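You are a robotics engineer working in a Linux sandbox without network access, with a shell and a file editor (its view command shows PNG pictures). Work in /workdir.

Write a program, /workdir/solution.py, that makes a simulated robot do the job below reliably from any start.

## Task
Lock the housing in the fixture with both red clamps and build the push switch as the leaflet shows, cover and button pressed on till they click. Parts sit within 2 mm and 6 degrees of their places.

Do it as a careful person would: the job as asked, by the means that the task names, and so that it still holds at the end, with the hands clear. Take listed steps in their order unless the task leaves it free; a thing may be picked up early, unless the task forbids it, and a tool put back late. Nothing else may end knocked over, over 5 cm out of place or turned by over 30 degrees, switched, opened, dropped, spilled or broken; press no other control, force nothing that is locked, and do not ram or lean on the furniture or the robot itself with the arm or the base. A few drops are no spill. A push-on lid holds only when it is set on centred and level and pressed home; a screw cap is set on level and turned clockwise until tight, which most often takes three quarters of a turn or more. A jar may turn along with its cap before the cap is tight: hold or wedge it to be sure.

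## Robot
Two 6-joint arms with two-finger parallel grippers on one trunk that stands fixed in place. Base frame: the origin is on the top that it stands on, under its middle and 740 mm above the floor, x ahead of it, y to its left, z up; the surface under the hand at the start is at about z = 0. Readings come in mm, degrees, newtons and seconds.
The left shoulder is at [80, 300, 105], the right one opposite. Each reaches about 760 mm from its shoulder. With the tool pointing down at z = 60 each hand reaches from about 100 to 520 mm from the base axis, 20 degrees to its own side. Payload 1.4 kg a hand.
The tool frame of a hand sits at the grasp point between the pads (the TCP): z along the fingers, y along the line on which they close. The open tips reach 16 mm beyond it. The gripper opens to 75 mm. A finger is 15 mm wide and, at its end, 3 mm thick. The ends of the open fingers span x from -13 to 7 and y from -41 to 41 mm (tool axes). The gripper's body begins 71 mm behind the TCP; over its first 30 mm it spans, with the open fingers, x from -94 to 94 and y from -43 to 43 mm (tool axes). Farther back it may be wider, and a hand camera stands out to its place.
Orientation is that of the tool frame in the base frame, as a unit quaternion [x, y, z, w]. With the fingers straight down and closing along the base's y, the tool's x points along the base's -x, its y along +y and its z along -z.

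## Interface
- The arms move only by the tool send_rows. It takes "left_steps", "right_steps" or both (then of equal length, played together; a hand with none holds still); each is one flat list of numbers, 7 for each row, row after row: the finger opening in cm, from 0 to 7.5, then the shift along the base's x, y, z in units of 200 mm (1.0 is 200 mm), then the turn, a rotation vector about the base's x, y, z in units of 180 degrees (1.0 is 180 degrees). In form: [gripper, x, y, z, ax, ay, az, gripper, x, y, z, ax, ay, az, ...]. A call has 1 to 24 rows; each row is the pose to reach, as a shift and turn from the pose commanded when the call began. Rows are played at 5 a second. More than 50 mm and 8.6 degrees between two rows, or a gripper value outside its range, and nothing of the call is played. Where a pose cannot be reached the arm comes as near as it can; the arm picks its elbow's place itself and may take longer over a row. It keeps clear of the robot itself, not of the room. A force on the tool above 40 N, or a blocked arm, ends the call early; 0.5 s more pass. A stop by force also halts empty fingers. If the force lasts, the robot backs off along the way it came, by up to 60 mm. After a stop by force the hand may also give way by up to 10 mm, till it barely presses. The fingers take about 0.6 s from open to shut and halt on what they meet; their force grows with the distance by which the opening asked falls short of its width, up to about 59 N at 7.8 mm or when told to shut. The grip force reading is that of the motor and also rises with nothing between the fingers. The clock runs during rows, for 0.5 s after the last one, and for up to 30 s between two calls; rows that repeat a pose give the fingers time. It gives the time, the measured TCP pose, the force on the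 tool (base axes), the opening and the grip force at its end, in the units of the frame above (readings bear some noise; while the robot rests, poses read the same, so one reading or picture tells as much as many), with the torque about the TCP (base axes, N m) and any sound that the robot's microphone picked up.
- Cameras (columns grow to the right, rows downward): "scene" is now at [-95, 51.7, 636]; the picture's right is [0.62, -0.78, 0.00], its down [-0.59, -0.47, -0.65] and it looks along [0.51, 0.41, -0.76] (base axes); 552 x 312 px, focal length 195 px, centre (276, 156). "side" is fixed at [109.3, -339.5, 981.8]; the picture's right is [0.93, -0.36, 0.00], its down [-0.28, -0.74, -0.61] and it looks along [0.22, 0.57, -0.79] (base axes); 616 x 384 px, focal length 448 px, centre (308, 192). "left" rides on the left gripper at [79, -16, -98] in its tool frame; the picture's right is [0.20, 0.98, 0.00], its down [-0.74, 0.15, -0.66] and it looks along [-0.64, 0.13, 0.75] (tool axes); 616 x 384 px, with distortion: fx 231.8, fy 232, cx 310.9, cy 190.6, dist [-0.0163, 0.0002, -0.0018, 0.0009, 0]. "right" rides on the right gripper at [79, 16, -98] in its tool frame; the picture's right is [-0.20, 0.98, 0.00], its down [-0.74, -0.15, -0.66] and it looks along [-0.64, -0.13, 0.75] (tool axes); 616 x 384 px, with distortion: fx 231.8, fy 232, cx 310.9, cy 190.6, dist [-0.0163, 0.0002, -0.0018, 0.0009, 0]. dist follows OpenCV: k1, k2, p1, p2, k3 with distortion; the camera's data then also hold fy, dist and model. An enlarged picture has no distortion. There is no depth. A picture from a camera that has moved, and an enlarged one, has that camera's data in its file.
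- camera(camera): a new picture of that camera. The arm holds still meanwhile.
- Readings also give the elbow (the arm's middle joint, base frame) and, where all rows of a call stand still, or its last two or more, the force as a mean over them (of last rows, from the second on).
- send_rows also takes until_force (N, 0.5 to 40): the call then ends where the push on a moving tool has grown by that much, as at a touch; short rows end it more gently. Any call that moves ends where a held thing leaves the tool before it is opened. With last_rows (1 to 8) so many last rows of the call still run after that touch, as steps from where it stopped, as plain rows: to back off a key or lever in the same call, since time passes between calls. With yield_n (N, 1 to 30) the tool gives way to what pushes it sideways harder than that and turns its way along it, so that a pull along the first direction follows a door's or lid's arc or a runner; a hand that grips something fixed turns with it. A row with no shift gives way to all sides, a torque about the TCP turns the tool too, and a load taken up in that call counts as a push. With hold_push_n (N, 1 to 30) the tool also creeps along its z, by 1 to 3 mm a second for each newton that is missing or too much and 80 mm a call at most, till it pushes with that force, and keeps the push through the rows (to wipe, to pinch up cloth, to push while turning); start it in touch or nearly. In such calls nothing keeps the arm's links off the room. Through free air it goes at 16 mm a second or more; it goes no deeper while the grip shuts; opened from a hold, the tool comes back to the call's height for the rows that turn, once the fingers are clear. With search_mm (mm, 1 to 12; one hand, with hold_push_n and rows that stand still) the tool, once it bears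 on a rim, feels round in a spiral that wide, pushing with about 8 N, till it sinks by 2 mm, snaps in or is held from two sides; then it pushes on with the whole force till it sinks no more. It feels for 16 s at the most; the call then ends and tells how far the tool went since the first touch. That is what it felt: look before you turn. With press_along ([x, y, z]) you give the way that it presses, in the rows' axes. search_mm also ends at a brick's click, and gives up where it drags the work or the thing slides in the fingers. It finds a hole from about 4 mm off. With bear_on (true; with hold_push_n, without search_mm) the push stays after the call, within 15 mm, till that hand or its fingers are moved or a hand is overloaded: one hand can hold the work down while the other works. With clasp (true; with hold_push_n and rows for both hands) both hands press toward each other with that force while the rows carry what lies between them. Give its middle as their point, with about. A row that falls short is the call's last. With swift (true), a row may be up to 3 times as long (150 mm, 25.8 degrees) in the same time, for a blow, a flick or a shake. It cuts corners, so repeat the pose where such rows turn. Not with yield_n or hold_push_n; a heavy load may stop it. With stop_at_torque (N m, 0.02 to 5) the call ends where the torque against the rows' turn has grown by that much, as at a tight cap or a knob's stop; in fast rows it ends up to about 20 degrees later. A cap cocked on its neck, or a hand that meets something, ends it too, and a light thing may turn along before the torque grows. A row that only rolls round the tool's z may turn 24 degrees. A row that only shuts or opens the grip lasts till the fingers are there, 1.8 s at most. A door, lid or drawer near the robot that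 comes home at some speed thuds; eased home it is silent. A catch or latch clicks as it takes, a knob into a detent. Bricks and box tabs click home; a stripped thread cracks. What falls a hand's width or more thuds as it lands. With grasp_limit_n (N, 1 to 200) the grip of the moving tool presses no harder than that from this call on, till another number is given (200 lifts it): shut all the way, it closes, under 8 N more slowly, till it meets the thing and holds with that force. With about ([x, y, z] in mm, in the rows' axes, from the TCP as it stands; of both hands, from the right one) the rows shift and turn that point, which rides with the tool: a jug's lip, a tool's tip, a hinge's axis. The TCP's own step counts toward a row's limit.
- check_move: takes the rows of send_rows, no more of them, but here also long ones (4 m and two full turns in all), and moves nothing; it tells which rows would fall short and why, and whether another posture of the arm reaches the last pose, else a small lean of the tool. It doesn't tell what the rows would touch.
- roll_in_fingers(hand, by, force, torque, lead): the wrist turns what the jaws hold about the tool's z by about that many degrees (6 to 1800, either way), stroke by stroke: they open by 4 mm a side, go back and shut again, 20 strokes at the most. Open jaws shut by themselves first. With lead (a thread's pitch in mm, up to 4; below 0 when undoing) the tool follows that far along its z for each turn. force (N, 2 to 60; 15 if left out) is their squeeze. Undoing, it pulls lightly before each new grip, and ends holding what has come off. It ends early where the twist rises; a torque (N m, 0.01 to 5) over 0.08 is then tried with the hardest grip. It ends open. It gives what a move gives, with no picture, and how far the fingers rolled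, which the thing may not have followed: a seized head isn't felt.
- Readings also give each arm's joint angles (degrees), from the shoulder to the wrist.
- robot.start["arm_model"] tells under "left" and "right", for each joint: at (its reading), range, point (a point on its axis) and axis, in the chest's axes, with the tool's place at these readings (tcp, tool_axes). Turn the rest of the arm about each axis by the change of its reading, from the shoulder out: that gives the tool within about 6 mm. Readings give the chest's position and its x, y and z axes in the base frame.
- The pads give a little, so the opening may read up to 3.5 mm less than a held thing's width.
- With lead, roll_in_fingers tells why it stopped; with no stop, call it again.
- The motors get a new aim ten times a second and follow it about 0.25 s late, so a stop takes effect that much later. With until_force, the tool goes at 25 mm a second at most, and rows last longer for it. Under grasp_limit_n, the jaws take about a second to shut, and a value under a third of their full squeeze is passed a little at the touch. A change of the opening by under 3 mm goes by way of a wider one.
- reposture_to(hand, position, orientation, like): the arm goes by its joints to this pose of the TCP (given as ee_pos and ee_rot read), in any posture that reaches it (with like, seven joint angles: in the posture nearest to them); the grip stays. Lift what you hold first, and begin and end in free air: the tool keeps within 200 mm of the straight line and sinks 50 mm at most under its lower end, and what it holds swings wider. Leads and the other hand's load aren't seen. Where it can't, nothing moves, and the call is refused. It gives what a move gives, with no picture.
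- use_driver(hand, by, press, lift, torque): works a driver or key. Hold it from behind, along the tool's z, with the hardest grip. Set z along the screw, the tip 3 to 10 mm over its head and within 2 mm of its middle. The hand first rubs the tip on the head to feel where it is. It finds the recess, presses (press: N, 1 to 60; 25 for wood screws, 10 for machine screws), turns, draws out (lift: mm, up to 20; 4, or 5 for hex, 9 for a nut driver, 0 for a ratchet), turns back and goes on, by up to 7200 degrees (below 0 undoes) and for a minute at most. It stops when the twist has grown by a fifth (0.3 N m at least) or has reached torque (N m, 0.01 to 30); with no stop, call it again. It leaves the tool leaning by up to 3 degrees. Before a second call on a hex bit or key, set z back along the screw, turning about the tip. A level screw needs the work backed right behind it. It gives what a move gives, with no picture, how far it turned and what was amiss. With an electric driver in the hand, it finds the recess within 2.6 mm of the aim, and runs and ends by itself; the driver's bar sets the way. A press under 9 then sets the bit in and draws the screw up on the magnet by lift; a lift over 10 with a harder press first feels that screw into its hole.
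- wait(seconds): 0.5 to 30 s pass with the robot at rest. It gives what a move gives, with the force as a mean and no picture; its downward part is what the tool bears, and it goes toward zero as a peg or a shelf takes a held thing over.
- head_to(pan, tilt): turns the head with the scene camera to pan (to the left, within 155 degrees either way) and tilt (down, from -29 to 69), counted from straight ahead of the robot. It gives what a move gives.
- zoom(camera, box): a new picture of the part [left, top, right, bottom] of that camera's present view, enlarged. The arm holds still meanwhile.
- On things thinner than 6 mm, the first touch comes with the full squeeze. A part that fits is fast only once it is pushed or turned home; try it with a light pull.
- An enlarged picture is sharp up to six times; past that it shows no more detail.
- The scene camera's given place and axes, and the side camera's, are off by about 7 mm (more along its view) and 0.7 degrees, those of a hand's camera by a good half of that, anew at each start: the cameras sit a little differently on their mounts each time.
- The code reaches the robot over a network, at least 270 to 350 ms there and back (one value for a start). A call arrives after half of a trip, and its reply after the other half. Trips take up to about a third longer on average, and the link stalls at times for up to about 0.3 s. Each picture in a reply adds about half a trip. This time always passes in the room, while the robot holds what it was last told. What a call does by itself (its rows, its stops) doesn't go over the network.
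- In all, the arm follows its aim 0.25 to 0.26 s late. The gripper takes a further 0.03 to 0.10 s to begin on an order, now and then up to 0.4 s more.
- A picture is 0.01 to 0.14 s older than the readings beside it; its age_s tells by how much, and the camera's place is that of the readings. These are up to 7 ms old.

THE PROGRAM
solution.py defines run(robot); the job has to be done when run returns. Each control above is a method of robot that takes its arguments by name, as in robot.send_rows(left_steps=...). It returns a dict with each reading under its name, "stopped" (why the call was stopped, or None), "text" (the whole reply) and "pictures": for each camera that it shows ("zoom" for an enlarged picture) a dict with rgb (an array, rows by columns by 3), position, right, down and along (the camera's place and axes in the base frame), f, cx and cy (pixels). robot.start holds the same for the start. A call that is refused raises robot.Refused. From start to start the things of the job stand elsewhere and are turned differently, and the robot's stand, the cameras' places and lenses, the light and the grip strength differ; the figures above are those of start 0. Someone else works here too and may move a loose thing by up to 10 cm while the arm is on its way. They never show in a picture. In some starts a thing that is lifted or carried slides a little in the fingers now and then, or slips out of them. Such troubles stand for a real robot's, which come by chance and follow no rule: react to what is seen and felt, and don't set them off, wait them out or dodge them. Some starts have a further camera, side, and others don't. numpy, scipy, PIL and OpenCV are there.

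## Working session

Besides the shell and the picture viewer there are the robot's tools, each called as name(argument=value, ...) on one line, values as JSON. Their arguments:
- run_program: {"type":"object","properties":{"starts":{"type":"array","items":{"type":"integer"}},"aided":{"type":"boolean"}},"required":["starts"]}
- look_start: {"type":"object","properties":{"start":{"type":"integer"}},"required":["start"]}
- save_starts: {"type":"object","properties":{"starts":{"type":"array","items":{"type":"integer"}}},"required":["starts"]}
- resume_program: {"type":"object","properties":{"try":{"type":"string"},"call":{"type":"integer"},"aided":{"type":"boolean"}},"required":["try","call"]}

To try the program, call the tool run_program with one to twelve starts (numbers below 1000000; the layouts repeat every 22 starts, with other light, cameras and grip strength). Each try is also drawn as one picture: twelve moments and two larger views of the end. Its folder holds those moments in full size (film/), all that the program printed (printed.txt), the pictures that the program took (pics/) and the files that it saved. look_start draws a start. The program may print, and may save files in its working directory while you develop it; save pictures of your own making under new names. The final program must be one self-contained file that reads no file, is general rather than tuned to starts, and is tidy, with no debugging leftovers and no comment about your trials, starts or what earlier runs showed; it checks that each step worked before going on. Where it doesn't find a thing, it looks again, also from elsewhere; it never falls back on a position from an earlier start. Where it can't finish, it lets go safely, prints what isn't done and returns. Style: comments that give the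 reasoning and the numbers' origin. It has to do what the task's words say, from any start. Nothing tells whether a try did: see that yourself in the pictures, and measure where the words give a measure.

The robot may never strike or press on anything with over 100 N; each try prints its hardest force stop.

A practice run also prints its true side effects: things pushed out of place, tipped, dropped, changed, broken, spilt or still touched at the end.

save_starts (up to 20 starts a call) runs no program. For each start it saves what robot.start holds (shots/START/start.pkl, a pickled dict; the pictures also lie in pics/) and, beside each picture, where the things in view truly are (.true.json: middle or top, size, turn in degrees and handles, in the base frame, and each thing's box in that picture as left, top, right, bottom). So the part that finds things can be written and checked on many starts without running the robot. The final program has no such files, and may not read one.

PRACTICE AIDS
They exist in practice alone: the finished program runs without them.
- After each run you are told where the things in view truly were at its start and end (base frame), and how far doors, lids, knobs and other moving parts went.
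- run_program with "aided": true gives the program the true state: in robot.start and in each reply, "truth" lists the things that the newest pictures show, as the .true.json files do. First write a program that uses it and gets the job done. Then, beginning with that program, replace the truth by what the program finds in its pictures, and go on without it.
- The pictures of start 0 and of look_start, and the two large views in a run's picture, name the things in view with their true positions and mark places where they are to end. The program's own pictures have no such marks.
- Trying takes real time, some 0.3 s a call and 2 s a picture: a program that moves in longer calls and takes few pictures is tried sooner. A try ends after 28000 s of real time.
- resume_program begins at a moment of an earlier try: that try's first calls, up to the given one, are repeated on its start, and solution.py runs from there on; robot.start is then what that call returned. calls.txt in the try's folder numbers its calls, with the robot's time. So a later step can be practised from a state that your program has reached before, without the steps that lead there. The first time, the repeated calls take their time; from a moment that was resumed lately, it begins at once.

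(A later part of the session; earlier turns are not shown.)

run_program(starts=[167,170,164,174,165,171])

```text
start 167: the program ran to its end; ended at 843 s after 427 calls; force stops 0; side effects: none; picture: runs/061_start167/film.png
truly, at the start (base frame, mm): long switch housing middle [261.0, 273.0, 11.0], turned 79.0 degrees; orange mains terminal middle [632.0, 439.0, 13.0], turned 55.0 degrees; green load terminal middle [445.0, 64.0, 13.0], turned -176.0 degrees; contact unit middle [513.0, 465.0, 20.0], turned 78.0 degrees; cord grip middle [335.0, 57.0, 12.0], turned 49.0 degrees; cord grip middle [257.0, 42.0, 12.0], turned -114.0 degrees; pilot lamp middle [652.0, 258.0, 16.0], turned -75.0 degrees; switch cover middle [276.0, -102.0, 10.0], turned -123.0 degrees; button cap middle [229.0, 75.0, 8.0], turned 125.0 degrees; left swing clamp middle [442.0, 270.0, 83.0], turned to 0.0 degrees (shut 90.0, open 0.0); right swing clamp middle [324.0, 152.0, 83.0], turned to 0.0 degrees (shut 90.0, open 0.0); leaflet middle [582.0, -25.0, 133.0], turned -134.0 degrees
truly, at the end (base frame, mm): long switch housing middle [386.0, 208.0, 73.0], turned -135.0 degrees; orange mains terminal middle [405.0, 237.0, 82.0], turned -135.0 degrees; green load terminal middle [357.0, 189.0, 82.0], turned -135.0 degrees; contact unit middle [381.0, 213.0, 89.0], turned -135.0 degrees; cord grip middle [374.0, 172.0, 81.0], turned 45.0 degrees; cord grip middle [422.0, 220.0, 81.0], turned -135.0 degrees; pilot lamp middle [398.0, 196.0, 85.0], turned -128.0 degrees; switch cover middle [386.0, 208.0, 89.0], turned -135.0 degrees; button cap middle [381.0, 213.0, 109.0], turned 173.0 degrees; left swing clamp middle [442.0, 265.0, 83.0],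 turned to 90.0 degrees (shut 90.0, open 0.0); right swing clamp middle [329.0, 152.0, 83.0], turned to 90.0 degrees (shut 90.0, open 0.0)
truly, parts that move: left swing clamp turns from 90 (shut) to 0 (open) degrees: 0 at the start, 0 to 90 on the way, 90 at the end; right swing clamp turns from 90 (shut) to 0 (open) degrees: 0 at the start, 0 to 90 on the way, 90 at the end
setback: the left arm reports: stopped in row 18 (left hand): the held thing left the tool; the commanded pose is now the measured one
the switch is built and clamped

start 170: the program ran to its end; ended at 847 s after 428 calls; force stops 0; side effects: none; picture: runs/061_start170/film.png
truly, at the start (base frame, mm): long switch housing middle [331.0, 396.0, 11.0], turned 20.0 degrees; orange mains terminal middle [547.0, 194.0, 13.0], turned -17.0 degrees; green load terminal middle [381.0, 85.0, 15.0], turned -103.0 degrees; contact unit middle [518.0, 344.0, 20.0], turned -15.0 degrees; cord grip middle [211.0, 219.0, 12.0], turned -107.0 degrees; cord grip middle [193.0, 120.0, 12.0], turned 23.0 degrees; pilot lamp middle [460.0, 264.0, 16.0], turned 93.0 degrees; switch cover middle [153.0, -112.0, 10.0], turned -108.0 degrees; button cap middle [182.0, -236.0, 8.0], turned -148.0 degrees; left swing clamp middle [371.0, 199.0, 83.0], turned to 0.0 degrees (shut 90.0, open 0.0); leaflet middle [448.0, -127.0, 133.0], turned -103.0 degrees; right swing clamp middle [253.0, 82.0, 83.0], turned to 0.0 degrees (shut 90.0, open 0.0)
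truly, at the end (base frame, mm): long switch housing middle [315.0, 138.0, 73.0], turned -135.0 degrees; orange mains terminal middle [334.0, 166.0, 82.0], turned -135.0 degrees; green load terminal middle [286.0, 119.0, 82.0], turned -135.0 degrees; contact unit middle [310.0, 142.0, 89.0], turned -135.0 degrees; cord grip middle [351.0, 149.0, 81.0], turned -135.0 degrees; cord grip middle [303.0, 101.0, 81.0], turned -135.0 degrees; pilot lamp middle [327.0, 125.0, 85.0], turned 143.0 degrees; switch cover middle [315.0, 138.0, 89.0], turned -135.0 degrees; button cap middle [310.0, 142.0, 109.0], turned -113.0 degrees; left swing clamp middle [371.0, 194.0, 83.0], turned to 90.0 degrees (shut 90.0, open 0.0); right swing clamp middle [259.0, 82.0, 83.0], turned to 90.0 degrees (shut 90.0, open 0.0); leaflet middle [448.0, -127.0, 133.0], turned -103.0 degrees
truly, parts that move: left swing clamp turns from 90 (shut) to 0 (open) degrees: 0 at the start, 0 to 90 on the way, 90 at the end; right swing clamp turns from 90 (shut) to 0 (open) degrees: 0 at the start, 0 to 90 on the way, 90 at the end
the switch is built and clamped

start 164: the program ran to its end; ended at 862 s after 447 calls; force stops 0; side effects: none; picture: runs/061_start164/film.png
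truly, at the start (base frame, mm): long switch housing middle [558.0, 455.0, 11.0], turned 94.0 degrees; orange mains terminal middle [812.0, 404.0, 13.0], turned 11.0 degrees; green load terminal middle [390.0, 60.0, 13.0], turned 74.0 degrees; contact unit middle [682.0, 376.0, 20.0], turned 84.0 degrees; cord grip middle [422.0, 103.0, 12.0], turned 1.0 degrees; cord grip middle [145.0, 61.0, 12.0], turned -1.0 degrees; pilot lamp middle [356.0, 468.0, 16.0], turned -160.0 degrees; switch cover middle [203.0, 242.0, 10.0], turned -52.0 degrees; button cap middle [192.0, -159.0, 8.0], turned 95.0 degrees; left swing clamp middle [442.0, 270.0, 83.0], turned to 0.0 degrees (shut 90.0, open 0.0); leaflet middle [580.0, -26.0, 133.0], turned -144.0 degrees; right swing clamp middle [324.0, 152.0, 83.0], turned to 0.0 degrees (shut 90.0, open 0.0)
truly, at the end (base frame, mm): long switch housing middle [385.0, 208.0, 73.0], turned -135.0 degrees; orange mains terminal middle [404.0, 238.0, 82.0], turned -135.0 degrees; green load terminal middle [356.0, 190.0, 82.0], turned -135.0 degrees; contact unit middle [381.0, 213.0, 89.0], turned -135.0 degrees; cord grip middle [373.0, 172.0, 81.0], turned 45.0 degrees; cord grip middle [422.0, 221.0, 81.0], turned 45.0 degrees; pilot lamp middle [398.0, 196.0, 85.0], turned 157.0 degrees; switch cover middle [385.0, 208.0, 89.0], turned -135.0 degrees; button cap middle [381.0, 213.0, 109.0], turned -172.0 degrees; left swing clamp middle [442.0, 265.0, 83.0], turned to 90.0 degrees (shut 90.0, open 0.0); right swing clamp middle [329.0, 152.0, 83.0], turned to 90.0 degrees (shut 90.0, open 0.0)
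truly, parts that move: left swing clamp turns from 90 (shut) to 0 (open) degrees: 0 at the start, 0 to 90 on the way, 90 at the end; right swing clamp turns from 90 (shut) to 0 (open) degrees: 0 at the start, 0 to 90 on the way, 90 at the end
the switch is built and clamped

start 174: the program ran to its end; ended at 901 s after 432 calls; force stops 0; side effects: none; picture: runs/061_start174/film.png
truly, at the start (base frame, mm): long switch housing middle [781.0, 487.0, 11.0], turned -98.0 degrees; orange mains terminal middle [630.0, 487.0, 13.0], turned -120.0 degrees; green load terminal middle [293.0, 262.0, 13.0], turned -3.0 degrees; contact unit middle [589.0, 591.0, 20.0], turned 27.0 degrees; cord grip middle [418.0, 132.0, 12.0], turned -41.0 degrees; cord grip middle [299.0, 5.0, 12.0], turned -170.0 degrees; pilot lamp middle [377.0, 416.0, 16.0], turned 137.0 degrees; switch cover middle [155.0, 74.0, 10.0], turned -130.0 degrees; button cap middle [212.0, -80.0, 8.0], turned -138.0 degrees; left swing clamp middle [442.0, 270.0, 83.0], turned to 0.0 degrees (shut 90.0, open 0.0); right swing clamp middle [324.0, 152.0, 83.0], turned to 0.0 degrees (shut 90.0, open 0.0); leaflet middle [574.0, -31.0, 133.0], turned -140.0 degrees
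truly, at the end (base frame, mm): long switch housing middle [386.0, 208.0, 73.0], turned -135.0 degrees; orange mains terminal middle [405.0, 237.0, 82.0], turned -134.0 degrees; green load terminal middle [356.0, 189.0, 82.0], turned -135.0 degrees; contact unit middle [381.0, 213.0, 89.0], turned -135.0 degrees; cord grip middle [374.0, 172.0, 81.0], turned -135.0 degrees; cord grip middle [422.0, 220.0, 81.0], turned -136.0 degrees; pilot lamp middle [398.0, 196.0, 85.0], turned 84.0 degrees; switch cover middle [386.0, 208.0, 89.0], turned -135.0 degrees; button cap middle [381.0, 213.0, 109.0], turned -98.0 degrees; left swing clamp middle [442.0, 265.0, 83.0], turned to 90.0 degrees (shut 90.0, open 0.0); right swing clamp middle [329.0, 152.0, 83.0], turned to 90.0 degrees (shut 90.0, open 0.0)
truly, parts that move: left swing clamp turns from 90 (shut) to 0 (open) degrees: 0 at the start, 0 to 90 on the way, 90 at the end; right swing clamp turns from 90 (shut) to 0 (open) degrees: 0 at the start, 0 to 90 on the way, 90 at the end
the switch is built and clamped

start 165: the program ran to its end; ended at 783 s after 407 calls; force stops 1, the hardest at 40 N; side effects: none; picture: runs/061_start165/film.png
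truly, at the start (base frame, mm): long switch housing middle [567.0, 532.0, 11.0], turned -137.0 degrees; orange mains terminal middle [670.0, 538.0, 13.0], turned -19.0 degrees; green load terminal middle [281.0, 218.0, 13.0], turned -111.0 degrees; contact unit middle [569.0, 361.0, 20.0], turned 8.0 degrees; cord grip middle [275.0, 340.0, 12.0], turned -107.0 degrees; cord grip middle [210.0, 87.0, 12.0], turned 98.0 degrees; pilot lamp middle [338.0, 385.0, 16.0], turned -138.0 degrees; switch cover middle [139.0, 25.0, 10.0], turned 88.0 degrees; button cap middle [234.0, -116.0, 8.0], turned -90.0 degrees; leaflet middle [519.0, -23.0, 133.0], turned -150.0 degrees; right swing clamp middle [324.0, 152.0, 83.0], turned to 0.0 degrees (shut 90.0, open 0.0); left swing clamp middle [442.0, 270.0, 83.0], turned to 0.0 degrees (shut 90.0, open 0.0)
truly, at the end (base frame, mm): long switch housing middle [385.0, 208.0, 73.0], turned -135.0 degrees; orange mains terminal middle [405.0, 237.0, 82.0], turned -135.0 degrees; green load terminal middle [357.0, 189.0, 82.0], turned -135.0 degrees; contact unit middle [381.0, 213.0, 89.0], turned -135.0 degrees; cord grip middle [374.0, 172.0, 81.0], turned -135.0 degrees; cord grip middle [422.0, 220.0, 81.0], turned 45.0 degrees; pilot lamp middle [398.0, 196.0, 85.0], turned 174.0 degrees; switch cover middle [385.0, 208.0, 89.0], turned -135.0 degrees; button cap middle [381.0, 213.0, 109.0], turned 7.0 degrees; left swing clamp middle [442.0, 265.0, 83.0], turned to 90.0 degrees (shut 90.0, open 0.0); right swing clamp middle [329.0, 152.0, 83.0], turned to 90.0 degrees (shut 90.0, open 0.0); leaflet middle [519.0, -23.0, 133.0], turned -150.0 degrees
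truly, parts that move: right swing clamp turns from 90 (shut) to 0 (open) degrees: 0 at the start, 0 to 90 on the way, 90 at the end; left swing clamp turns from 90 (shut) to 0 (open) degrees: 0 at the start, 0 to 90 on the way, 90 at the end
setback: the left arm reports: stopped in row 4 (left hand): the force on the tool passed its limit at 40 N (the readings are from after the stop); the commanded pose is now the measured one
setback: the orange terminal is not where it was
setback: no free way for the left arm
the switch is built and clamped

start 171: the program ran to its end; ended at 703 s after 358 calls; force stops 0; side effects: none; picture: runs/061_start171/film.png
truly, at the start (base frame, mm): long switch housing middle [712.0, 473.0, 11.0], turned -25.0 degrees; orange mains terminal middle [613.0, 435.0, 13.0], turned 127.0 degrees; green load terminal middle [250.0, -7.0, 13.0], turned -51.0 degrees; contact unit middle [534.0, 190.0, 20.0], turned -47.0 degrees; cord grip middle [213.0, 25.0, 12.0], turned 113.0 degrees; cord grip middle [197.0, 144.0, 12.0], turned 162.0 degrees; pilot lamp middle [646.0, 275.0, 16.0], turned -15.0 degrees; switch cover middle [135.0, 64.0, 10.0], turned 39.0 degrees; button cap middle [135.0, 204.0, 8.0], turned -26.0 degrees; left swing clamp middle [442.0, 270.0, 83.0], turned to 0.0 degrees (shut 90.0, open 0.0); right swing clamp middle [324.0, 152.0, 83.0], turned to 0.0 degrees (shut 90.0, open 0.0); leaflet middle [564.0, 2.0, 133.0], turned -141.0 degrees
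truly, at the end (base frame, mm): long switch housing middle [386.0, 208.0, 73.0], turned -135.0 degrees; orange mains terminal middle [405.0, 237.0, 82.0], turned -135.0 degrees; green load terminal middle [357.0, 189.0, 82.0], turned -135.0 degrees; contact unit middle [381.0, 213.0, 89.0], turned -135.0 degrees; cord grip middle [422.0, 220.0, 81.0], turned 45.0 degrees; cord grip middle [374.0, 172.0, 81.0], turned -135.0 degrees; pilot lamp middle [398.0, 196.0, 85.0], turned -67.0 degrees; switch cover middle [386.0, 208.0, 89.0], turned -135.0 degrees; button cap middle [381.0, 213.0, 109.0], turned 68.0 degrees; left swing clamp middle [442.0, 265.0, 83.0], turned to 90.0 degrees (shut 90.0, open 0.0); right swing clamp middle [329.0, 152.0, 83.0], turned to 90.0 degrees (shut 90.0, open 0.0)
truly, parts that move: left swing clamp turns from 90 (shut) to 0 (open) degrees: 0 at the start, 0 to 90 on the way, 90 at the end; right swing clamp turns from 90 (shut) to 0 (open) degrees: 0 at the start, 0 to 90 on the way, 90 at the end
the switch is built and clamped
```

```bash
cd /workdir && grep -n SETBACK runs/061_start165/trace.txt; cat runs/061_start165/printed.txt | tail -30; wc -l parts/*.py; cat tr.sh
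```

```text
181:[168] SETBACK the left arm reports: stopped in row 4 (left hand): the force on the tool passed its limit at 40 N (the readings are from after the stop); the commanded pose is now the measured one 
186:[173] SETBACK the orange terminal is not where it was 
431:[374] SETBACK no free way for the left arm 
setback: the left arm reports: stopped in row 4 (left hand): the force on the tool passed its limit at 40 N (the readings are from after the stop); the commanded pose is now the measured one
setback: the orange terminal is not where it was
setback: no free way for the left arm
the switch is built and clamped
   103 parts/10_geom.py
   157 parts/20_shape.py
   158 parts/25_body.py
   185 parts/30_models.py
   127 parts/40_fit.py
   135 parts/45_search.py
   118 parts/50_belief.py
   253 parts/60_arm.py
   277 parts/70_cell.py
   353 parts/75_finding.py
   278 parts/80_planning.py
   346 parts/85_handling.py
   119 parts/90_job.py
  2609 total
#!/bin/bash
# tr.sh RUN [from] [to] [grep -v pattern]
sed 's/np.float64//g;s/np.float32//g;s/array//g;s/  */ /g' /workdir/runs/$1*/trace.txt | awk -v a=${2:-0} -v b=${3:-9999} '{n=$0; sub(/^\[ */,"",n); n=n+0; if($0 ~ /^\[/) on=(n>=a && n<=b); if(on) print}' | grep -Ev "${4:- fit | route | settle |hints|inspect|FIND|FOUND|plates|deliver}" | cut -c1-${W:-190}
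```

```bash
cd /workdir && W=220 ./tr.sh 061_start165 150 190 NOTHING; W=220 ./tr.sh 061_start165 360 385 NOTHING
```

```text
[150] fit orange terminal sup 0.68 mer 0.67 L1686 f976 off (1.7 1.6 0.1 | 0.0 0.1 -0.2) sig 2.1 0.6 0.2s
[155] settle (2.4 1.0 3.3 | -0.8 0.6 0.8) -> (0.0 0.5 0.1 | -0.0 0.0 0.2) in 5
[156] fit orange terminal sup 0.66 mer 0.63 L1719 f999 off (2.9 1.6 0.8 | 0.1 -0.0 -0.0) sig 2.2 0.6 0.2s
[168] TEXT send_rows stopped in row 4 (left hand): the force on the tool passed its limit at 40 N (the readings are from after the stop); the commanded pose is now the measured one stopped in row 4 (left hand): the force
[168] SETBACK the left arm reports: stopped in row 4 (left hand): the force on the tool passed its limit at 40 N (the readings are from after the stop); the commanded pose is now the measured one 
[169] ADVANCE orange terminal clock 351.3
[169] choice orange terminal 11.4 ('left', '(-5.7 -0.0 32.3 | 0.0 150.0 0.0)', '(0.0 0.0 0.0 | 0.0 0.0 0.0)', (48.0))
[170] route left [ 27. 51. -41. -34. -19. -37.] 2 1.3s
[173] fit orange terminal sup 0.13 mer 0.06 L1814 f1067 off (-1.9 -6.6 -6.7 | -0.1 -0.1 0.9) sig 3.8 1.0 0.8s
[173] SETBACK the orange terminal is not where it was 
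[174] ADVANCE orange terminal clock 367.6
[174] FIND orange terminal
[174] route left [ 17. 48. -42. -26. 2. -84.] 1 0.0s
[176] inspect orange terminal [549. 524. 12.] 1 ((0.85), (1.78), '(548.8 519.1 2.3 | 0.1 -0.3 -33.7)')
[176] inspect orange terminal [572. 517. 12.] 1 ((0.85), (1.78), '(548.8 519.1 2.3 | 0.1 -0.3 -33.8)')
[176] FOUND orange terminal (548.8 518.8 0.0 | 0.0 -0.0 -33.8)
[176] ADVANCE orange terminal clock 373.4
[176] choice orange terminal 4.8 ('left', '(-0.0 -5.7 32.3 | -110.4 110.4 29.6)', '(0.0 0.0 0.0 | 0.0 0.0 0.0)', (42.0))
[176] route left [ 20. 43. -27. -42. 17. 32.] 2 0.0s
[179] fit orange terminal sup 0.75 mer 0.75 L1516 f975 off (-2.1 -0.7 -0.0 | 0.4 0.1 0.3) sig 4.3 1.1 0.1s
[179] settle (-2.2 1.6 -2.0 | -0.1 -0.7 -0.5) -> (-2.2 1.6 -2.0 | -0.1 -0.7 -0.5) in 0
[181] fit orange terminal sup 0.64 mer 0.62 L1752 f1031 off (-1.0 -0.4 -1.5 | -0.0 0.0 -0.2) sig 1.6 0.4 0.2s
[183] settle (-1.9 -0.3 1.8 | 0.2 -0.5 0.1) -> (0.2 1.5 0.4 | -0.1 0.1 0.2) in 2
[184] fit orange terminal sup 0.65 mer 0.64 L1802 f1041 off (-0.4 -0.3 -0.7 | -0.1 0.1 -0.1) sig 1.2 0.4 0.1s
[184] settle (0.7 1.2 0.9 | -0.1 0.1 0.2) -> (0.7 1.2 0.9 | -0.1 0.1 0.2) in 0
[185] closed 20.8 22.0 22.0
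[187] fit orange terminal sup 0.66 mer 0.66 L1568 f1003 off (0.1 0.7 0.4 | -0.0 -0.2 -0.0) sig 1.8 2.7 0.1s
[187] ADVANCE orange terminal clock 392.7
[187] deliver orange terminal 2.50110926592346 inf False
[187] route left [ -5. 0. 13. -37. -17. -36.] 2 0.2s
[189] fit fixture sup 0.67 mer 0.67 L2806 f441 off (1.2 -0.7 0.9 | 0.2 -0.2 -0.0) sig 3.9 0.9 0.3s
[189] fit housing sup 0.49 mer 0.47 L2963 f441 off (-0.1 -0.2 0.7 | 0.5 -0.1 -0.2) sig 0.6 0.3 0.1s
[189] fit orange terminal sup 0.64 mer 0.64 L699 f441 off (0.1 -0.5 0.1 | -0.4 -0.0 0.0) sig 1.2 1.6 0.1s
[190] settle (9.8 -2.9 16.5 | 0.4 -1.4 0.5) -> (0.9 0.2 1.2 | 0.4 -0.1 0.2) in 1
[362] settle (-0.2 -1.4 -0.8 | 0.5 -0.5 -0.2) -> (0.6 -0.2 -1.3 | 0.3 -0.4 -0.2) in 3
[363] fit fixture sup 0.81 mer 0.80 L1451 f353 off (-0.1 0.7 0.5 | 0.1 0.2 -0.0) sig 0.9 0.3 0.3s
[363] fit housing sup 0.66 mer 0.65 L661 f353 off (-0.3 0.0 -0.2 | 0.1 -0.3 0.1) sig 0.4 0.2 0.0s
[363] fit cover sup 0.73 mer 0.73 L1135 f353 off (-0.0 -0.1 -0.0 | -0.2 0.0 0.1) sig 0.9 1.6 0.1s
[365] settle (0.4 -0.8 -1.4 | 0.6 -0.3 -0.2) -> (0.0 -0.3 -1.5 | 0.5 -0.5 -0.2) in 2
[366] fit fixture sup 0.81 mer 0.81 L1451 f352 off (0.2 -0.1 -0.2 | 0.0 0.2 -0.0) sig 0.6 0.2 0.2s
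[366] fit housing sup 0.66 mer 0.66 L649 f352 off (-0.0 -0.0 -0.1 | 0.1 -0.1 0.1) sig 0.4 0.2 0.1s
[366] fit cover sup 0.74 mer 0.74 L1140 f352 off (0.0 -0.0 -0.0 | 0.0 -0.1 0.0) sig 0.9 1.6 0.1s
[368] settle (-0.0 -0.4 -1.7 | 0.5 -0.7 -0.1) -> (0.5 0.4 0.8 | 0.1 -0.4 -0.1) in 2
[369] fit fixture sup 0.81 mer 0.80 L1421 f353 off (0.3 -0.4 0.7 | 0.0 0.1 -0.0) sig 0.8 0.2 0.3s
[369] fit housing sup 0.67 mer 0.67 L641 f353 off (-0.3 -0.0 -0.1 | 0.0 -0.2 0.1) sig 0.4 0.2 0.0s
[369] fit cover sup 0.75 mer 0.75 L1141 f353 off (0.0 0.1 0.0 | 0.1 0.0 -0.1) sig 0.9 1.6 0.1s
[369] settle (0.1 0.5 0.5 | -0.0 -0.4 -0.2) -> (0.1 0.5 0.5 | -0.0 -0.4 -0.2) in 0
[369] entry (-0.1 0.8 4.9 | 0.9 0.1 -0.2)
[370] TEXT send_rows None heard: snap
[370] down (0.2 -0.0 15.8 | 0.4 -0.1 -0.1) 11.6 ['heard: snap']
[374] fit fixture sup 0.72 mer 0.72 L2077 f398 off (-0.2 -0.2 -0.8 | -0.1 0.1 -0.0) sig 2.1 0.5 0.3s
[374] fit housing sup 0.69 mer 0.68 L645 f398 off (0.4 -0.1 -0.2 | 0.1 0.0 0.1) sig 0.5 0.3 0.0s
[374] fit cover sup 0.87 mer 0.87 L1095 f398 off (0.2 -0.0 -0.6 | 0.5 -0.5 -0.1) sig 0.9 1.2 0.2s
[374] seat cover (0.2 0.0 -0.3 | 0.5 -0.4 -0.1)
[374] ADVANCE button clock 704.7
[374] choice button 1.3 ('left', '(-1.0 1.7 20.2 | 85.6 148.2 -7.5)', '(0.0 0.0 0.0 | 0.0 0.0 0.0)', (44.0))
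[374] route left [-68. 41. -23. -28. 1. 8.] None 7.5s
[374] SETBACK no free way for the left arm 
[375] ADVANCE button clock 716.3
[375] choice button 1.3 ('left', '(1.0 1.7 20.2 | 151.1 87.3 -13.2)', '(0.0 0.0 0.0 | 0.0 0.0 0.0)', (44.0))
[375] route left [-69. 42. -24. -24. -8. -51.] 2 0.4s
[378] fit button sup 0.75 mer 0.74 L910 f1270 off (-0.9 -1.6 -1.8 | -0.3 0.3 -5.6) sig 4.2 2.9 0.2s
[380] settle (-0.2 -3.5 1.8 | 1.7 0.1 4.8) -> (-0.8 0.3 0.9 | 0.1 0.1 0.2) in 2
[382] fit button sup 0.60 mer 0.59 L1057 f1319 off (-0.4 0.2 -0.6 | -0.2 0.1 -0.4) sig 2.2 0.8 0.2s
[384] settle (1.4 -1.0 3.3 | 0.4 -0.0 0.6) -> (-0.4 0.5 -0.9 | 0.2 -0.2 0.7) in 2
[385] fit button sup 0.61 mer 0.60 L1062 f1380 off (0.5 -0.6 0.8 | 0.1 -0.3 -0.1) sig 1.4 0.6 0.0s
[385] settle (-0.3 0.2 -0.9 | 0.1 -0.1 0.8) -> (-0.3 0.2 -0.9 | 0.1 -0.1 0.8) in 0
```

```bash
cd /workdir && cat parts/85_handling.py
```

```text
# ======================================================================================
# Picking up, setting down, fitting and pressing
# ======================================================================================

GRIP_FORCE = 35
WING, WING_WIDTH = (0, 0, 90.5), 7.8        # where a clamp is gripped


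class Handler(Planner):
    def __init__(self, robot):
        super().__init__(robot)
        self.attempt = None         # the side and tool pose of what is being tried
        self.source = None          # where the held part came from
        self.fitted, self.snapped = set(), set()
        self.presses = dict.fromkeys(PARTS, 0)

    def confirm(self, arm, name):
        if not self.look(arm, name)[0]:
            if name in PARTS:
                self.lose(name)
            raise Setback(f"the {name} is not where it was")

    def close_on(self, arm, name, grasp, opening):
        """Come down over a thing, lining up by eye, and grip it.  Gives the way back, as a function of the tool's pose."""
        def target():
            return self.pose(name) @ grasp.approach

        def above(T):
            return backed_off(T, rise if vertical else rise / -T[2, 2], vertical)

        def take_sight():
            if blind:
                self.look(arm, "fixture", name)
            else:
                self.confirm(arm, name)

        vertical, gap = self.belief.parent[name] is not None, (opening - grasp.span) / 2
        top = apply(self.pose(name), kind_of(name).corners)[:, 2].max()
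        rise = top + 10 - apply(target(), lattice((-6, 6), (-opening / 2, opening / 2), [TIP]))[:, 2].min()
        # If the thing will be hidden, the hand steers by the fixture.  So both are first measured from one place.
        blind = self.concealment(arm, name, [target(), above(target())]).max() > 0.7
        onlooker = blind and self.go_and_see(apply(self.pose(name), kind_of(name).coloured.mean(0)), 150)
        if onlooker:
            self.look(onlooker, "fixture")
            self.confirm(onlooker, name)
        self.call_on(arm)
        self.attempt, arm.grip = (arm.side, target()), opening
        self.travel(arm, arm.solve(above(target())))
        for _ in range(1 if gap > 7 and not blind else 3):
            take_sight()
            if not arm.settle(above(target()), within=gap / 4, height=4):
                break
        arm.move(target())
        for _ in range(2):
            take_sight()
            if not arm.settle(target(), within=1.3):
                break
        arm.set_fingers(0, grasp_limit_n=GRIP_FORCE)
        if not max(grasp.width - 5, 2) < arm.opening < grasp.span + 2.5:
            arm.set_fingers(opening)
            arm.withdraw(above(arm.T))
            raise Setback(f"the fingers did not close on the {name}")
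        return above

    def pick(self, arm, name, grasp, opening):
        above, self.source = self.close_on(arm, name, grasp, opening), self.pose(name)
        # The pads have centred the part and turned it square to themselves.
        T, pad = self.belief.relative(arm.tool, name)[0], apply(grasp.T, PAD)
        square = Rotation.align_vectors([[0, 1, 0]], [T[:3, :3] @ grasp.T[:3, 1]])[0].as_matrix() @ T[:3, :3]
        self.belief.put(name, pose(square, apply(T, pad) * (1, 0, 1) - square @ pad), np.zeros((6, 6)), arm.tool)
        arm.held, arm.width = name, max(grasp.width, arm.opening)
        skew = norm(to_twist(inv(grasp.T) @ grasp.approach)[3:])
        self.may_slide(arm, 0.8 + skew / 8, 0.4 + skew / 20, 0.7 + skew / 2, 2 + skew / 4)
        say("closed", arm.opening, grasp.width, grasp.span)
        arm.withdraw(shift(z=4) @ arm.T, shift(z=4) @ above(arm.T))
        self.check_hold(arm)

    def may_slide(self, arm, along, across, twist, swing):
        """Allow for the held part to shift along the pads and across them, to twist, and to swing between them."""
        A = adjoint(inv(self.belief.value[arm.held]) @ shift(*PAD))
        self.belief.loosen(arm.held, A @ spread(along, across, along, twist, swing, twist) @ A.T)

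    def landmarks(self):
        """The large things from which the seats are reckoned."""
        return ["fixture"] + [name for name in ("housing", "cover") if name in self.fitted]

    def check_hold(self, arm, at_seat=False):
        """Measure how the part sits in the fingers now, since it may have slid, and where its seat is.
        Down in its seat its neighbours may hide it."""
        name = arm.held
        self.may_slide(arm, 0.5, 0.1, 0.2, 1.5)
        view = self.picture(arm, name, *[SEATS[name].base] * at_seat)
        if at_seat and not any([self.measure(view, landmark) for landmark in self.landmarks()]):
            raise Setback("the fixture cannot be made out")
        if not self.measure(view, name) and not (at_seat and self.fit(view, name).length <= LEAST_EDGES):
            # It has slid far or, if it is held by something round, it has turned.
            self.may_slide(arm, 3, 0.3, 3, 10)
            hold = self.belief.value[name]
            fits = [self.fit(view, name, self.pose(name) @ upright(0, 0, turn)) for turn in range(-30, 31, 15)]
            self.belief.value[name] = inv(arm.T) @ max(fits, key=merit_of).T
            if not self.measure(view, name):
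                self.belief.value[name] = hold
                raise Setback(f"the {name} cannot be made out in the fingers")

    def let_go(self, arm, wider, base, T, doubt):
        """Open by so many mm; the part is then taken to lie at T in its base."""
        arm.relax()
        arm.set_fingers(arm.width + wider)
        self.belief.put(arm.held, T, doubt, base)
        arm.held = None

    def set_down(self, arm, touch, rest):
        name = arm.held
        tool = touch @ inv(self.belief.value[name])
        self.attempt = arm.side, tool
        self.travel(arm, arm.solve(backed_off(tool, 30, False)))
        arm.move(shift(z=4) @ tool)
        arm.move(shift(z=-5) @ tool, touching=True)        # the arm knows the bench's height to about 3 mm
        self.let_go(arm, 14, None, rest, level_spread(rest, 4, 0.3, 0.1, 6))
        arm.withdraw(backed_off(arm.T, 38, False))
        if tilt_of(rest) < 10 and name not in self.tumbled:
            self.confirm(arm, name)
        else:
            self.lose(name)     # its other faces look much alike, so all rests are weighed anew

    def rake(self, arm, name, stroke, move):
        """Draw a part along the bench with the shut fingers."""
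        def raised(T, height):
            return arm.solve(T) - height * (arm.dip(tip) if height > 0 else arm.sink(arm.solve(T)))

        def starts():
            """The picture may show that the planned start is a little beyond the arm's joints or inside a guard."""
            tool = self.pose(name) @ stroke
            ways = [rot_z(bearing)[:, 0] for bearing in range(0, 360, 20)] if close else [unit(move)]
            away = max(ways, key=lambda way: arm.guard(arm.solve(shift(*3 * way) @ tool)[None], 0)[0])
            poses = [shift(*back * away) @ tool for back in range(0, 11, 2)]
            return [T for T in poses if arm.room(arm.solve(T)) > -0.5] or [tool]

        self.call_on(arm)
        tool = self.pose(name) @ stroke
        tip = apply(tool, (0, 0, TIP))
        self.attempt, arm.grip, close = (arm.side, tool), 0, reach_of(tip) < CLOSE
        self.travel(arm, raised(tool, 25))
        for _ in range(2):
            self.confirm(arm, name)
            with suppress(Barred):
                arm.follow([raised(starts()[0], 12)])
        # Farther out the fingers may land on the edge; aiming at the bench's level makes them bear on it with 2 or 3 N.
        depth = RAKE_DEPTH if close else tip[2] - 4
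        for tool in starts():
            path = [arm.solve(tool)] + [raised(shift(*t * move) @ tool, -depth) for t in np.linspace(0, 1, 16)]
            with suppress(Barred):
                arm.follow(path, touching=True)
                break
        else:
            raise Setback(f"the {name} is too near to the robot's body")
        say("raked", fmt(inv(shift(*move) @ tool) @ arm.T), arm.force, fmt(tool), fmt(self.pose(name) @ stroke))
        self.belief.put(name, shift(*move) @ self.pose(name), spread(12, 12, 1, 1, 1, 15))
        self.lose(name)
        arm.follow([arm.joints - 35 * arm.sink(arm.joints)], touching=True)

    def push(self, arm, name, force):
        """Press straight down, ever harder, until something snaps or the force (N) is reached.  The
        reading is rough, but it keeps the push clear of the robot's own stop at 40 N."""
        start, heard = arm.T, len(arm.sounds)
        for push in np.arange(6, force + 1, 6):
            arm.follow([arm.solve(shift(z=-push / STIFFNESS) @ start)], touching=True)
            say("push", push, fmt(self.belief.relative("fixture", arm.tool)[0]), arm.force, arm.sounds[heard:])
            if arm.sounds[heard:] or arm.force > min(force + 6, 28) or arm.T[2, 3] < start[2, 3] - 8:
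                break

    def note_snap(self, arm, name, heard):
        if SEATS[name].snaps and any("snap" in sound or "click" in sound for sound in arm.sounds[heard:]):
            self.snapped.add(name)

    def insert(self, arm, turn):
        """Lower the held part into its seat, lining it up by eye above each gate.  If it does not pass,
        the next tries aim a little aside, first along the fingers' x, which the camera judges worst."""
        name, seat, heard = arm.held, SEATS[arm.held], len(arm.sounds)

        def tool_at(z, aside=(0, 0)):
            T = self.seat(name, turn, z) @ inv(self.belief.value[name])
            return shift(*T[:2, :2] @ aside) @ T

        def height():
            return self.belief.relative(seat.base, name)[0][2, 3]

        def lower(gate, aside):
            """Gives whether the part passed the gate."""
            for look in range(4):
                above = tool_frame(arm.side, arm.solve(tool_at(gate - 1, aside)) - 5.5 * dip) @ self.belief.value[arm.tool]
                if not arm.settle(above, within=0.6, point=self.belief.value[name][:3, 3]) and look:
                    break
                self.check_hold(arm, at_seat=True)
            say("entry", fmt(inv(self.seat(name, turn, gate)) @ self.pose(name)))
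            path, last = [arm.joints + t * (height() - gate + 3) * dip for t in (0.5, 1)], gate == seat.gates[-1]
            if last:
                # Aiming 12 mm too deep presses it home with about 6 N.
                path += [arm.solve(tool_at(z, aside)) for z in np.arange(gate - 6, seat.z - 12, -4)]
            arm.follow(path, touching=True)
            for _ in range(0 if last else 3):
                if height() > gate - 2:     # friction may have stopped the shoulder short
                    arm.nudge((height() - gate + 3) * dip)
            say("down", fmt(inv(self.seat(name, turn, 0)) @ self.pose(name)), arm.force, arm.sounds[heard:])
            if last and seat.snaps and not arm.sounds[heard:]:
                self.push(arm, name, 12)        # much more would slide the part in the fingers
            self.note_snap(arm, name, heard)
            if name in self.snapped:
                return True
            self.check_hold(arm, at_seat=True)
            say("seen", fmt(inv(self.seat(name, turn, 0)) @ self.pose(name)))
            # From halfway down its pocket a part drops home, or else it is pressed.
            return height() < (gate - 1.5 if not last else seat.z + 1.5 if seat.snaps else (seat.z + gate) / 2 + 0.5)

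        self.attempt, dip = (arm.side, tool_at(seat.z + 3)), arm.dip(self.seat(name)[:3, 3])
        self.travel(arm, arm.solve(tool_at(seat.gates[0] + 22)))
        self.check_hold(arm, at_seat=True)
        for gate in seat.gates:
            for aside in ((0, 0), (0, 0), (1.4, 0), (-1.4, 0), (0, 1.2), (0, -1.2)):
                if name in self.snapped or lower(gate, aside):
                    break
                arm.withdraw(shift(z=gate + 4 - height()) @ arm.T)
            else:
                raise Setback(f"the {name} does not go in")
        doubt = spread(0.4, 0.4, 0.5 if name in self.snapped else 2, 0.7, 0.7, 0.7)
        self.let_go(arm, 5, seat.base, upright(seat.x, seat.y, turn, seat.z), doubt)
        arm.withdraw(shift(z=28) @ arm.T)
        self.check_seat(arm, name)

    def off_seat(self, name):
        """How far (mm) a part lies beside or above its seat, and its tilt.  It cannot lie below."""
        T = inv(self.seat(name)) @ self.pose(name)
        return norm([*T[:2, 3], max(T[2, 3], 0)]), tilt_of(T)

    def has_entered(self, name):
        """Whether a part is in line with its seat and so far down that it can be pressed home."""
        T, period = inv(self.seat(name)) @ self.pose(name), kind_of(name).period
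        twist = period and abs(wrap(yaw_of(T), period))
        return norm(T[:2, 3]) < 3.5 and T[2, 3] < 10 and max(tilt_of(T), twist) < 12

    def check_seat(self, arm, name):
        """Measure a part that should be in its seat, from a second place if it is not made out at once."""
        for again in (False, True):
            view = self.picture(arm, name, SEATS[name].base)
            for landmark in self.landmarks():
                self.measure(view, landmark)
            if self.measure(view, name):
                break
            self.belief.loosen(name, spread(2, 2, 5, 6, 6, 4))
            arm = None if again else self.go_and_see(self.pose(name)[:3, 3], 170, afresh=True)
            if arm is None:
                self.lose(name)
                raise Setback(f"the {name} is not in its place")
        distance, tilt = self.off_seat(name)
        say("seat", name, fmt(inv(self.seat(name)) @ self.pose(name)))
        # The job allows 2 mm and 6 degrees.  A part that has snapped or was pressed can be nowhere but home,
        # so its picture only has to rule out that it has come off again.
        sure = name in self.snapped or self.presses[name] > 0
        if distance < (3.5 if sure else 2) and tilt < 5 and (name in self.snapped or not SEATS[name].snaps):
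            self.fitted.add(name)
        else:
            self.snapped.discard(name)

    def press(self, name):
        """Press a part home with the fingertips."""
        kind, span, choices = kind_of(name), SEATS[name].span, []
        point = np.array([0, 0, kind.size[2] + 4 if name != "housing" else HOUSING_TOP + 4])
        yaws = range(90, 450, 180 if span > 20 else 90)
        options = [pinch(point, yaw, pitch) for yaw in yaws for pitch in (0, -10, 10, -20, 20)]
        for arm in self.arms.values():
            costs = self.awkwardness(arm, self.pose(name) @ options, span, self.obstacles(arm, name), 0.5, True)
            choices += [(cost + (180 - tilt_of(T)) / 10, arm, T) for cost, T in zip(costs, options)]
        cost, arm, T = cheapest(choices)
        if not np.isfinite(cost):
            raise Setback(f"the {name} cannot be pressed")
        self.call_on(arm)
        self.attempt, arm.grip, heard = (arm.side, self.pose(name) @ T), span, len(arm.sounds)
        self.travel(arm, arm.solve(shift(z=20) @ self.pose(name) @ T))
        for rise in (20, 5):
            self.look(arm, SEATS[name].base, name)
            arm.settle(shift(z=rise - 2) @ self.pose(name) @ T, within=1.0)
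        arm.move(self.pose(name) @ T, touching=True)
        self.push(arm, name, 30 if SEATS[name].snaps else 12)
        self.note_snap(arm, name, heard)
        self.presses[name] += 1
        arm.relax()
        arm.set_fingers(span)
        arm.withdraw(shift(z=25) @ arm.T)
        arm.set_fingers(45)         # out of the camera's way
        self.belief.loosen(name, spread(0.5, 0.5, 3, 3, 3, 1))
        self.check_seat(arm, name)

    # ---- The clamps ---------------------------------------------------------------------

    def clamp_angle(self, name):
        return -CLAMPS[name] * yaw_of(self.belief.value[name])

    def measure_clamp(self, arm, name, expected):
        """Find a clamp's angle: near the expected one, or else wherever it fits best."""
        def assume(angle):
            self.belief.put(name, clamp_pose(CLAMPS[name], angle), spread(0.3, 0.3, 0.3, 0.1, 0.1, 4), "fixture")

        def merit(angle):
            assume(angle)
            return self.fit(view, name).merit

        assume(expected)
        view = self.picture(arm, name, "housing")
        for landmark in self.landmarks():
            self.measure(view, landmark)
        if not self.measure(view, name):
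            assume(max(range(0, 91, 10), key=merit))
            self.measure(view, name)

    def turn_clamp(self, name):
        """Take a clamp by its wing and turn it toward shut, as far as one hold allows.  It clicks at 90
        degrees; the hand goes 4 further, since the wrist trails under load."""
        def clamp_at(angle):
            return self.pose("fixture") @ clamp_pose(CLAMPS[name], angle)

        angles, choices = np.linspace(self.clamp_angle(name), 94, 13), []
        holds = [(pinch(WING, yaw, pitch), (pitch / 20) ** 2) for yaw in (90, 270) for pitch in range(-30, 31, 10)]
        options = [Grasp(T, WING_WIDTH, cost, T, WING_WIDTH) for T, cost in holds]
        for arm in self.arms.values():
            costs = self.awkwardness(arm, [clamp_at(angle) @ grasp.T for grasp in options for angle in angles], 24,
                                     self.obstacles(arm, name), 2.5, True).reshape(len(options), -1)
            for grasp, along, count in zip(options, costs, np.isfinite(costs).cumprod(1).sum(1)):
                if count > 2:
                    regrasp = (count < len(angles)) * (STAGING + 5 - count / 3)
                    choices.append((along[:count].max() + grasp.cost + regrasp, arm, grasp, count))
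        if not choices:
            raise Setback(f"the {name} is out of reach")
        _, arm, grasp, count = cheapest(choices)
        above = self.close_on(arm, name, grasp, 24)
        hold, heard = inv(clamp_at(self.clamp_angle(name))) @ arm.T, len(arm.sounds)
        arm.move(*[clamp_at(angle) @ hold for angle in angles[1:count]], touching=True)
        say("turned", fmt(inv(self.pose("fixture")) @ arm.T @ inv(hold)), self.robot.last[arm.side + "_wrist_force"], arm.sounds[heard:])
        arm.relax()
        arm.set_fingers(24)
        arm.withdraw(above(arm.T))
        self.belief.loosen("housing", spread(0.2, 0.2, 0.3, 0.2, 0.2, 0.2))
        self.measure_clamp(arm, name, min(90, angles[count - 1]))
        say("clamp", name, self.clamp_angle(name))
        if self.clamp_angle(name) > (80 if arm.sounds[heard:] else 87):
            self.fitted.add(name)
```

```bash
cd /workdir && W=260 ./tr.sh 061_start165 135 156 NOTHING; sed -n 150,172p runs/061_start165/calls.txt | cut -c1-400
```

```text
[136] fit orange terminal sup 0.73 mer 0.73 L1812 f937 off (-0.2 -0.1 0.5 | 0.1 0.0 0.1) sig 1.8 0.4 0.2s
[138] raked (1.8 5.5 8.8 | -1.6 0.6 0.1) 1.0 (666.6 556.2 37.0 | 91.3 122.2 47.7) (666.6 556.2 37.0 | 91.3 122.2 47.7)
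[139] ADVANCE orange terminal clock 289.8
[139] FIND orange terminal
[139] route left [ 17. 43. -33. -30. 2. -84.] 2 0.0s
[141] inspect orange terminal [564. 515. 12.] 1 ((0.82), (1.76), '(569.2 514.1 0.1 | -0.2 -0.4 -13.8)')
[141] FOUND orange terminal (568.6 514.4 0.0 | -0.0 -0.0 -13.8)
[141] ADVANCE orange terminal clock 292.4
[141] choice orange terminal 11.3 ('left', '(-0.0 -5.7 32.3 | -110.4 110.4 29.6)', '(0.0 0.0 0.0 | 0.0 0.0 0.0)', (42.0))
[141] route left [ 17. 61. -59. -18. 26. 55.] 2 0.1s
[145] fit orange terminal sup 0.79 mer 0.78 L1459 f957 off (3.5 4.0 0.9 | 0.4 -0.2 0.4) sig 4.5 1.1 0.2s
[148] settle (-4.3 -4.8 1.6 | 0.2 -0.4 -0.6) -> (0.3 1.6 1.8 | -0.9 0.4 0.1) in 3
[150] fit orange terminal sup 0.68 mer 0.67 L1686 f976 off (1.7 1.6 0.1 | 0.0 0.1 -0.2) sig 2.1 0.6 0.2s
[155] settle (2.4 1.0 3.3 | -0.8 0.6 0.8) -> (0.0 0.5 0.1 | -0.0 0.0 0.2) in 5
[156] fit orange terminal sup 0.66 mer 0.63 L1719 f999 off (2.9 1.6 0.8 | 0.1 -0.0 -0.0) sig 2.2 0.6 0.2s
150 315.6 s zoom
151 317.4 s send_rows
152 318.8 s send_rows
153 320.7 s send_rows
154 322.2 s send_rows
155 324.9 s send_rows
156 325.2 s zoom
157 327.2 s send_rows
158 328.9 s send_rows
159 330.3 s send_rows
160 332.2 s send_rows
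161 334.1 s send_rows
162 336.0 s send_rows
163 337.4 s send_rows
164 339.1 s send_rows
165 340.5 s send_rows
166 343.1 s send_rows
167 344.6 s send_rows
168 346.2 s send_rows
169 351.3 s send_rows
170 352.5 s reposture_to
171 358.2 s send_rows
172 362.6 s send_rows
```

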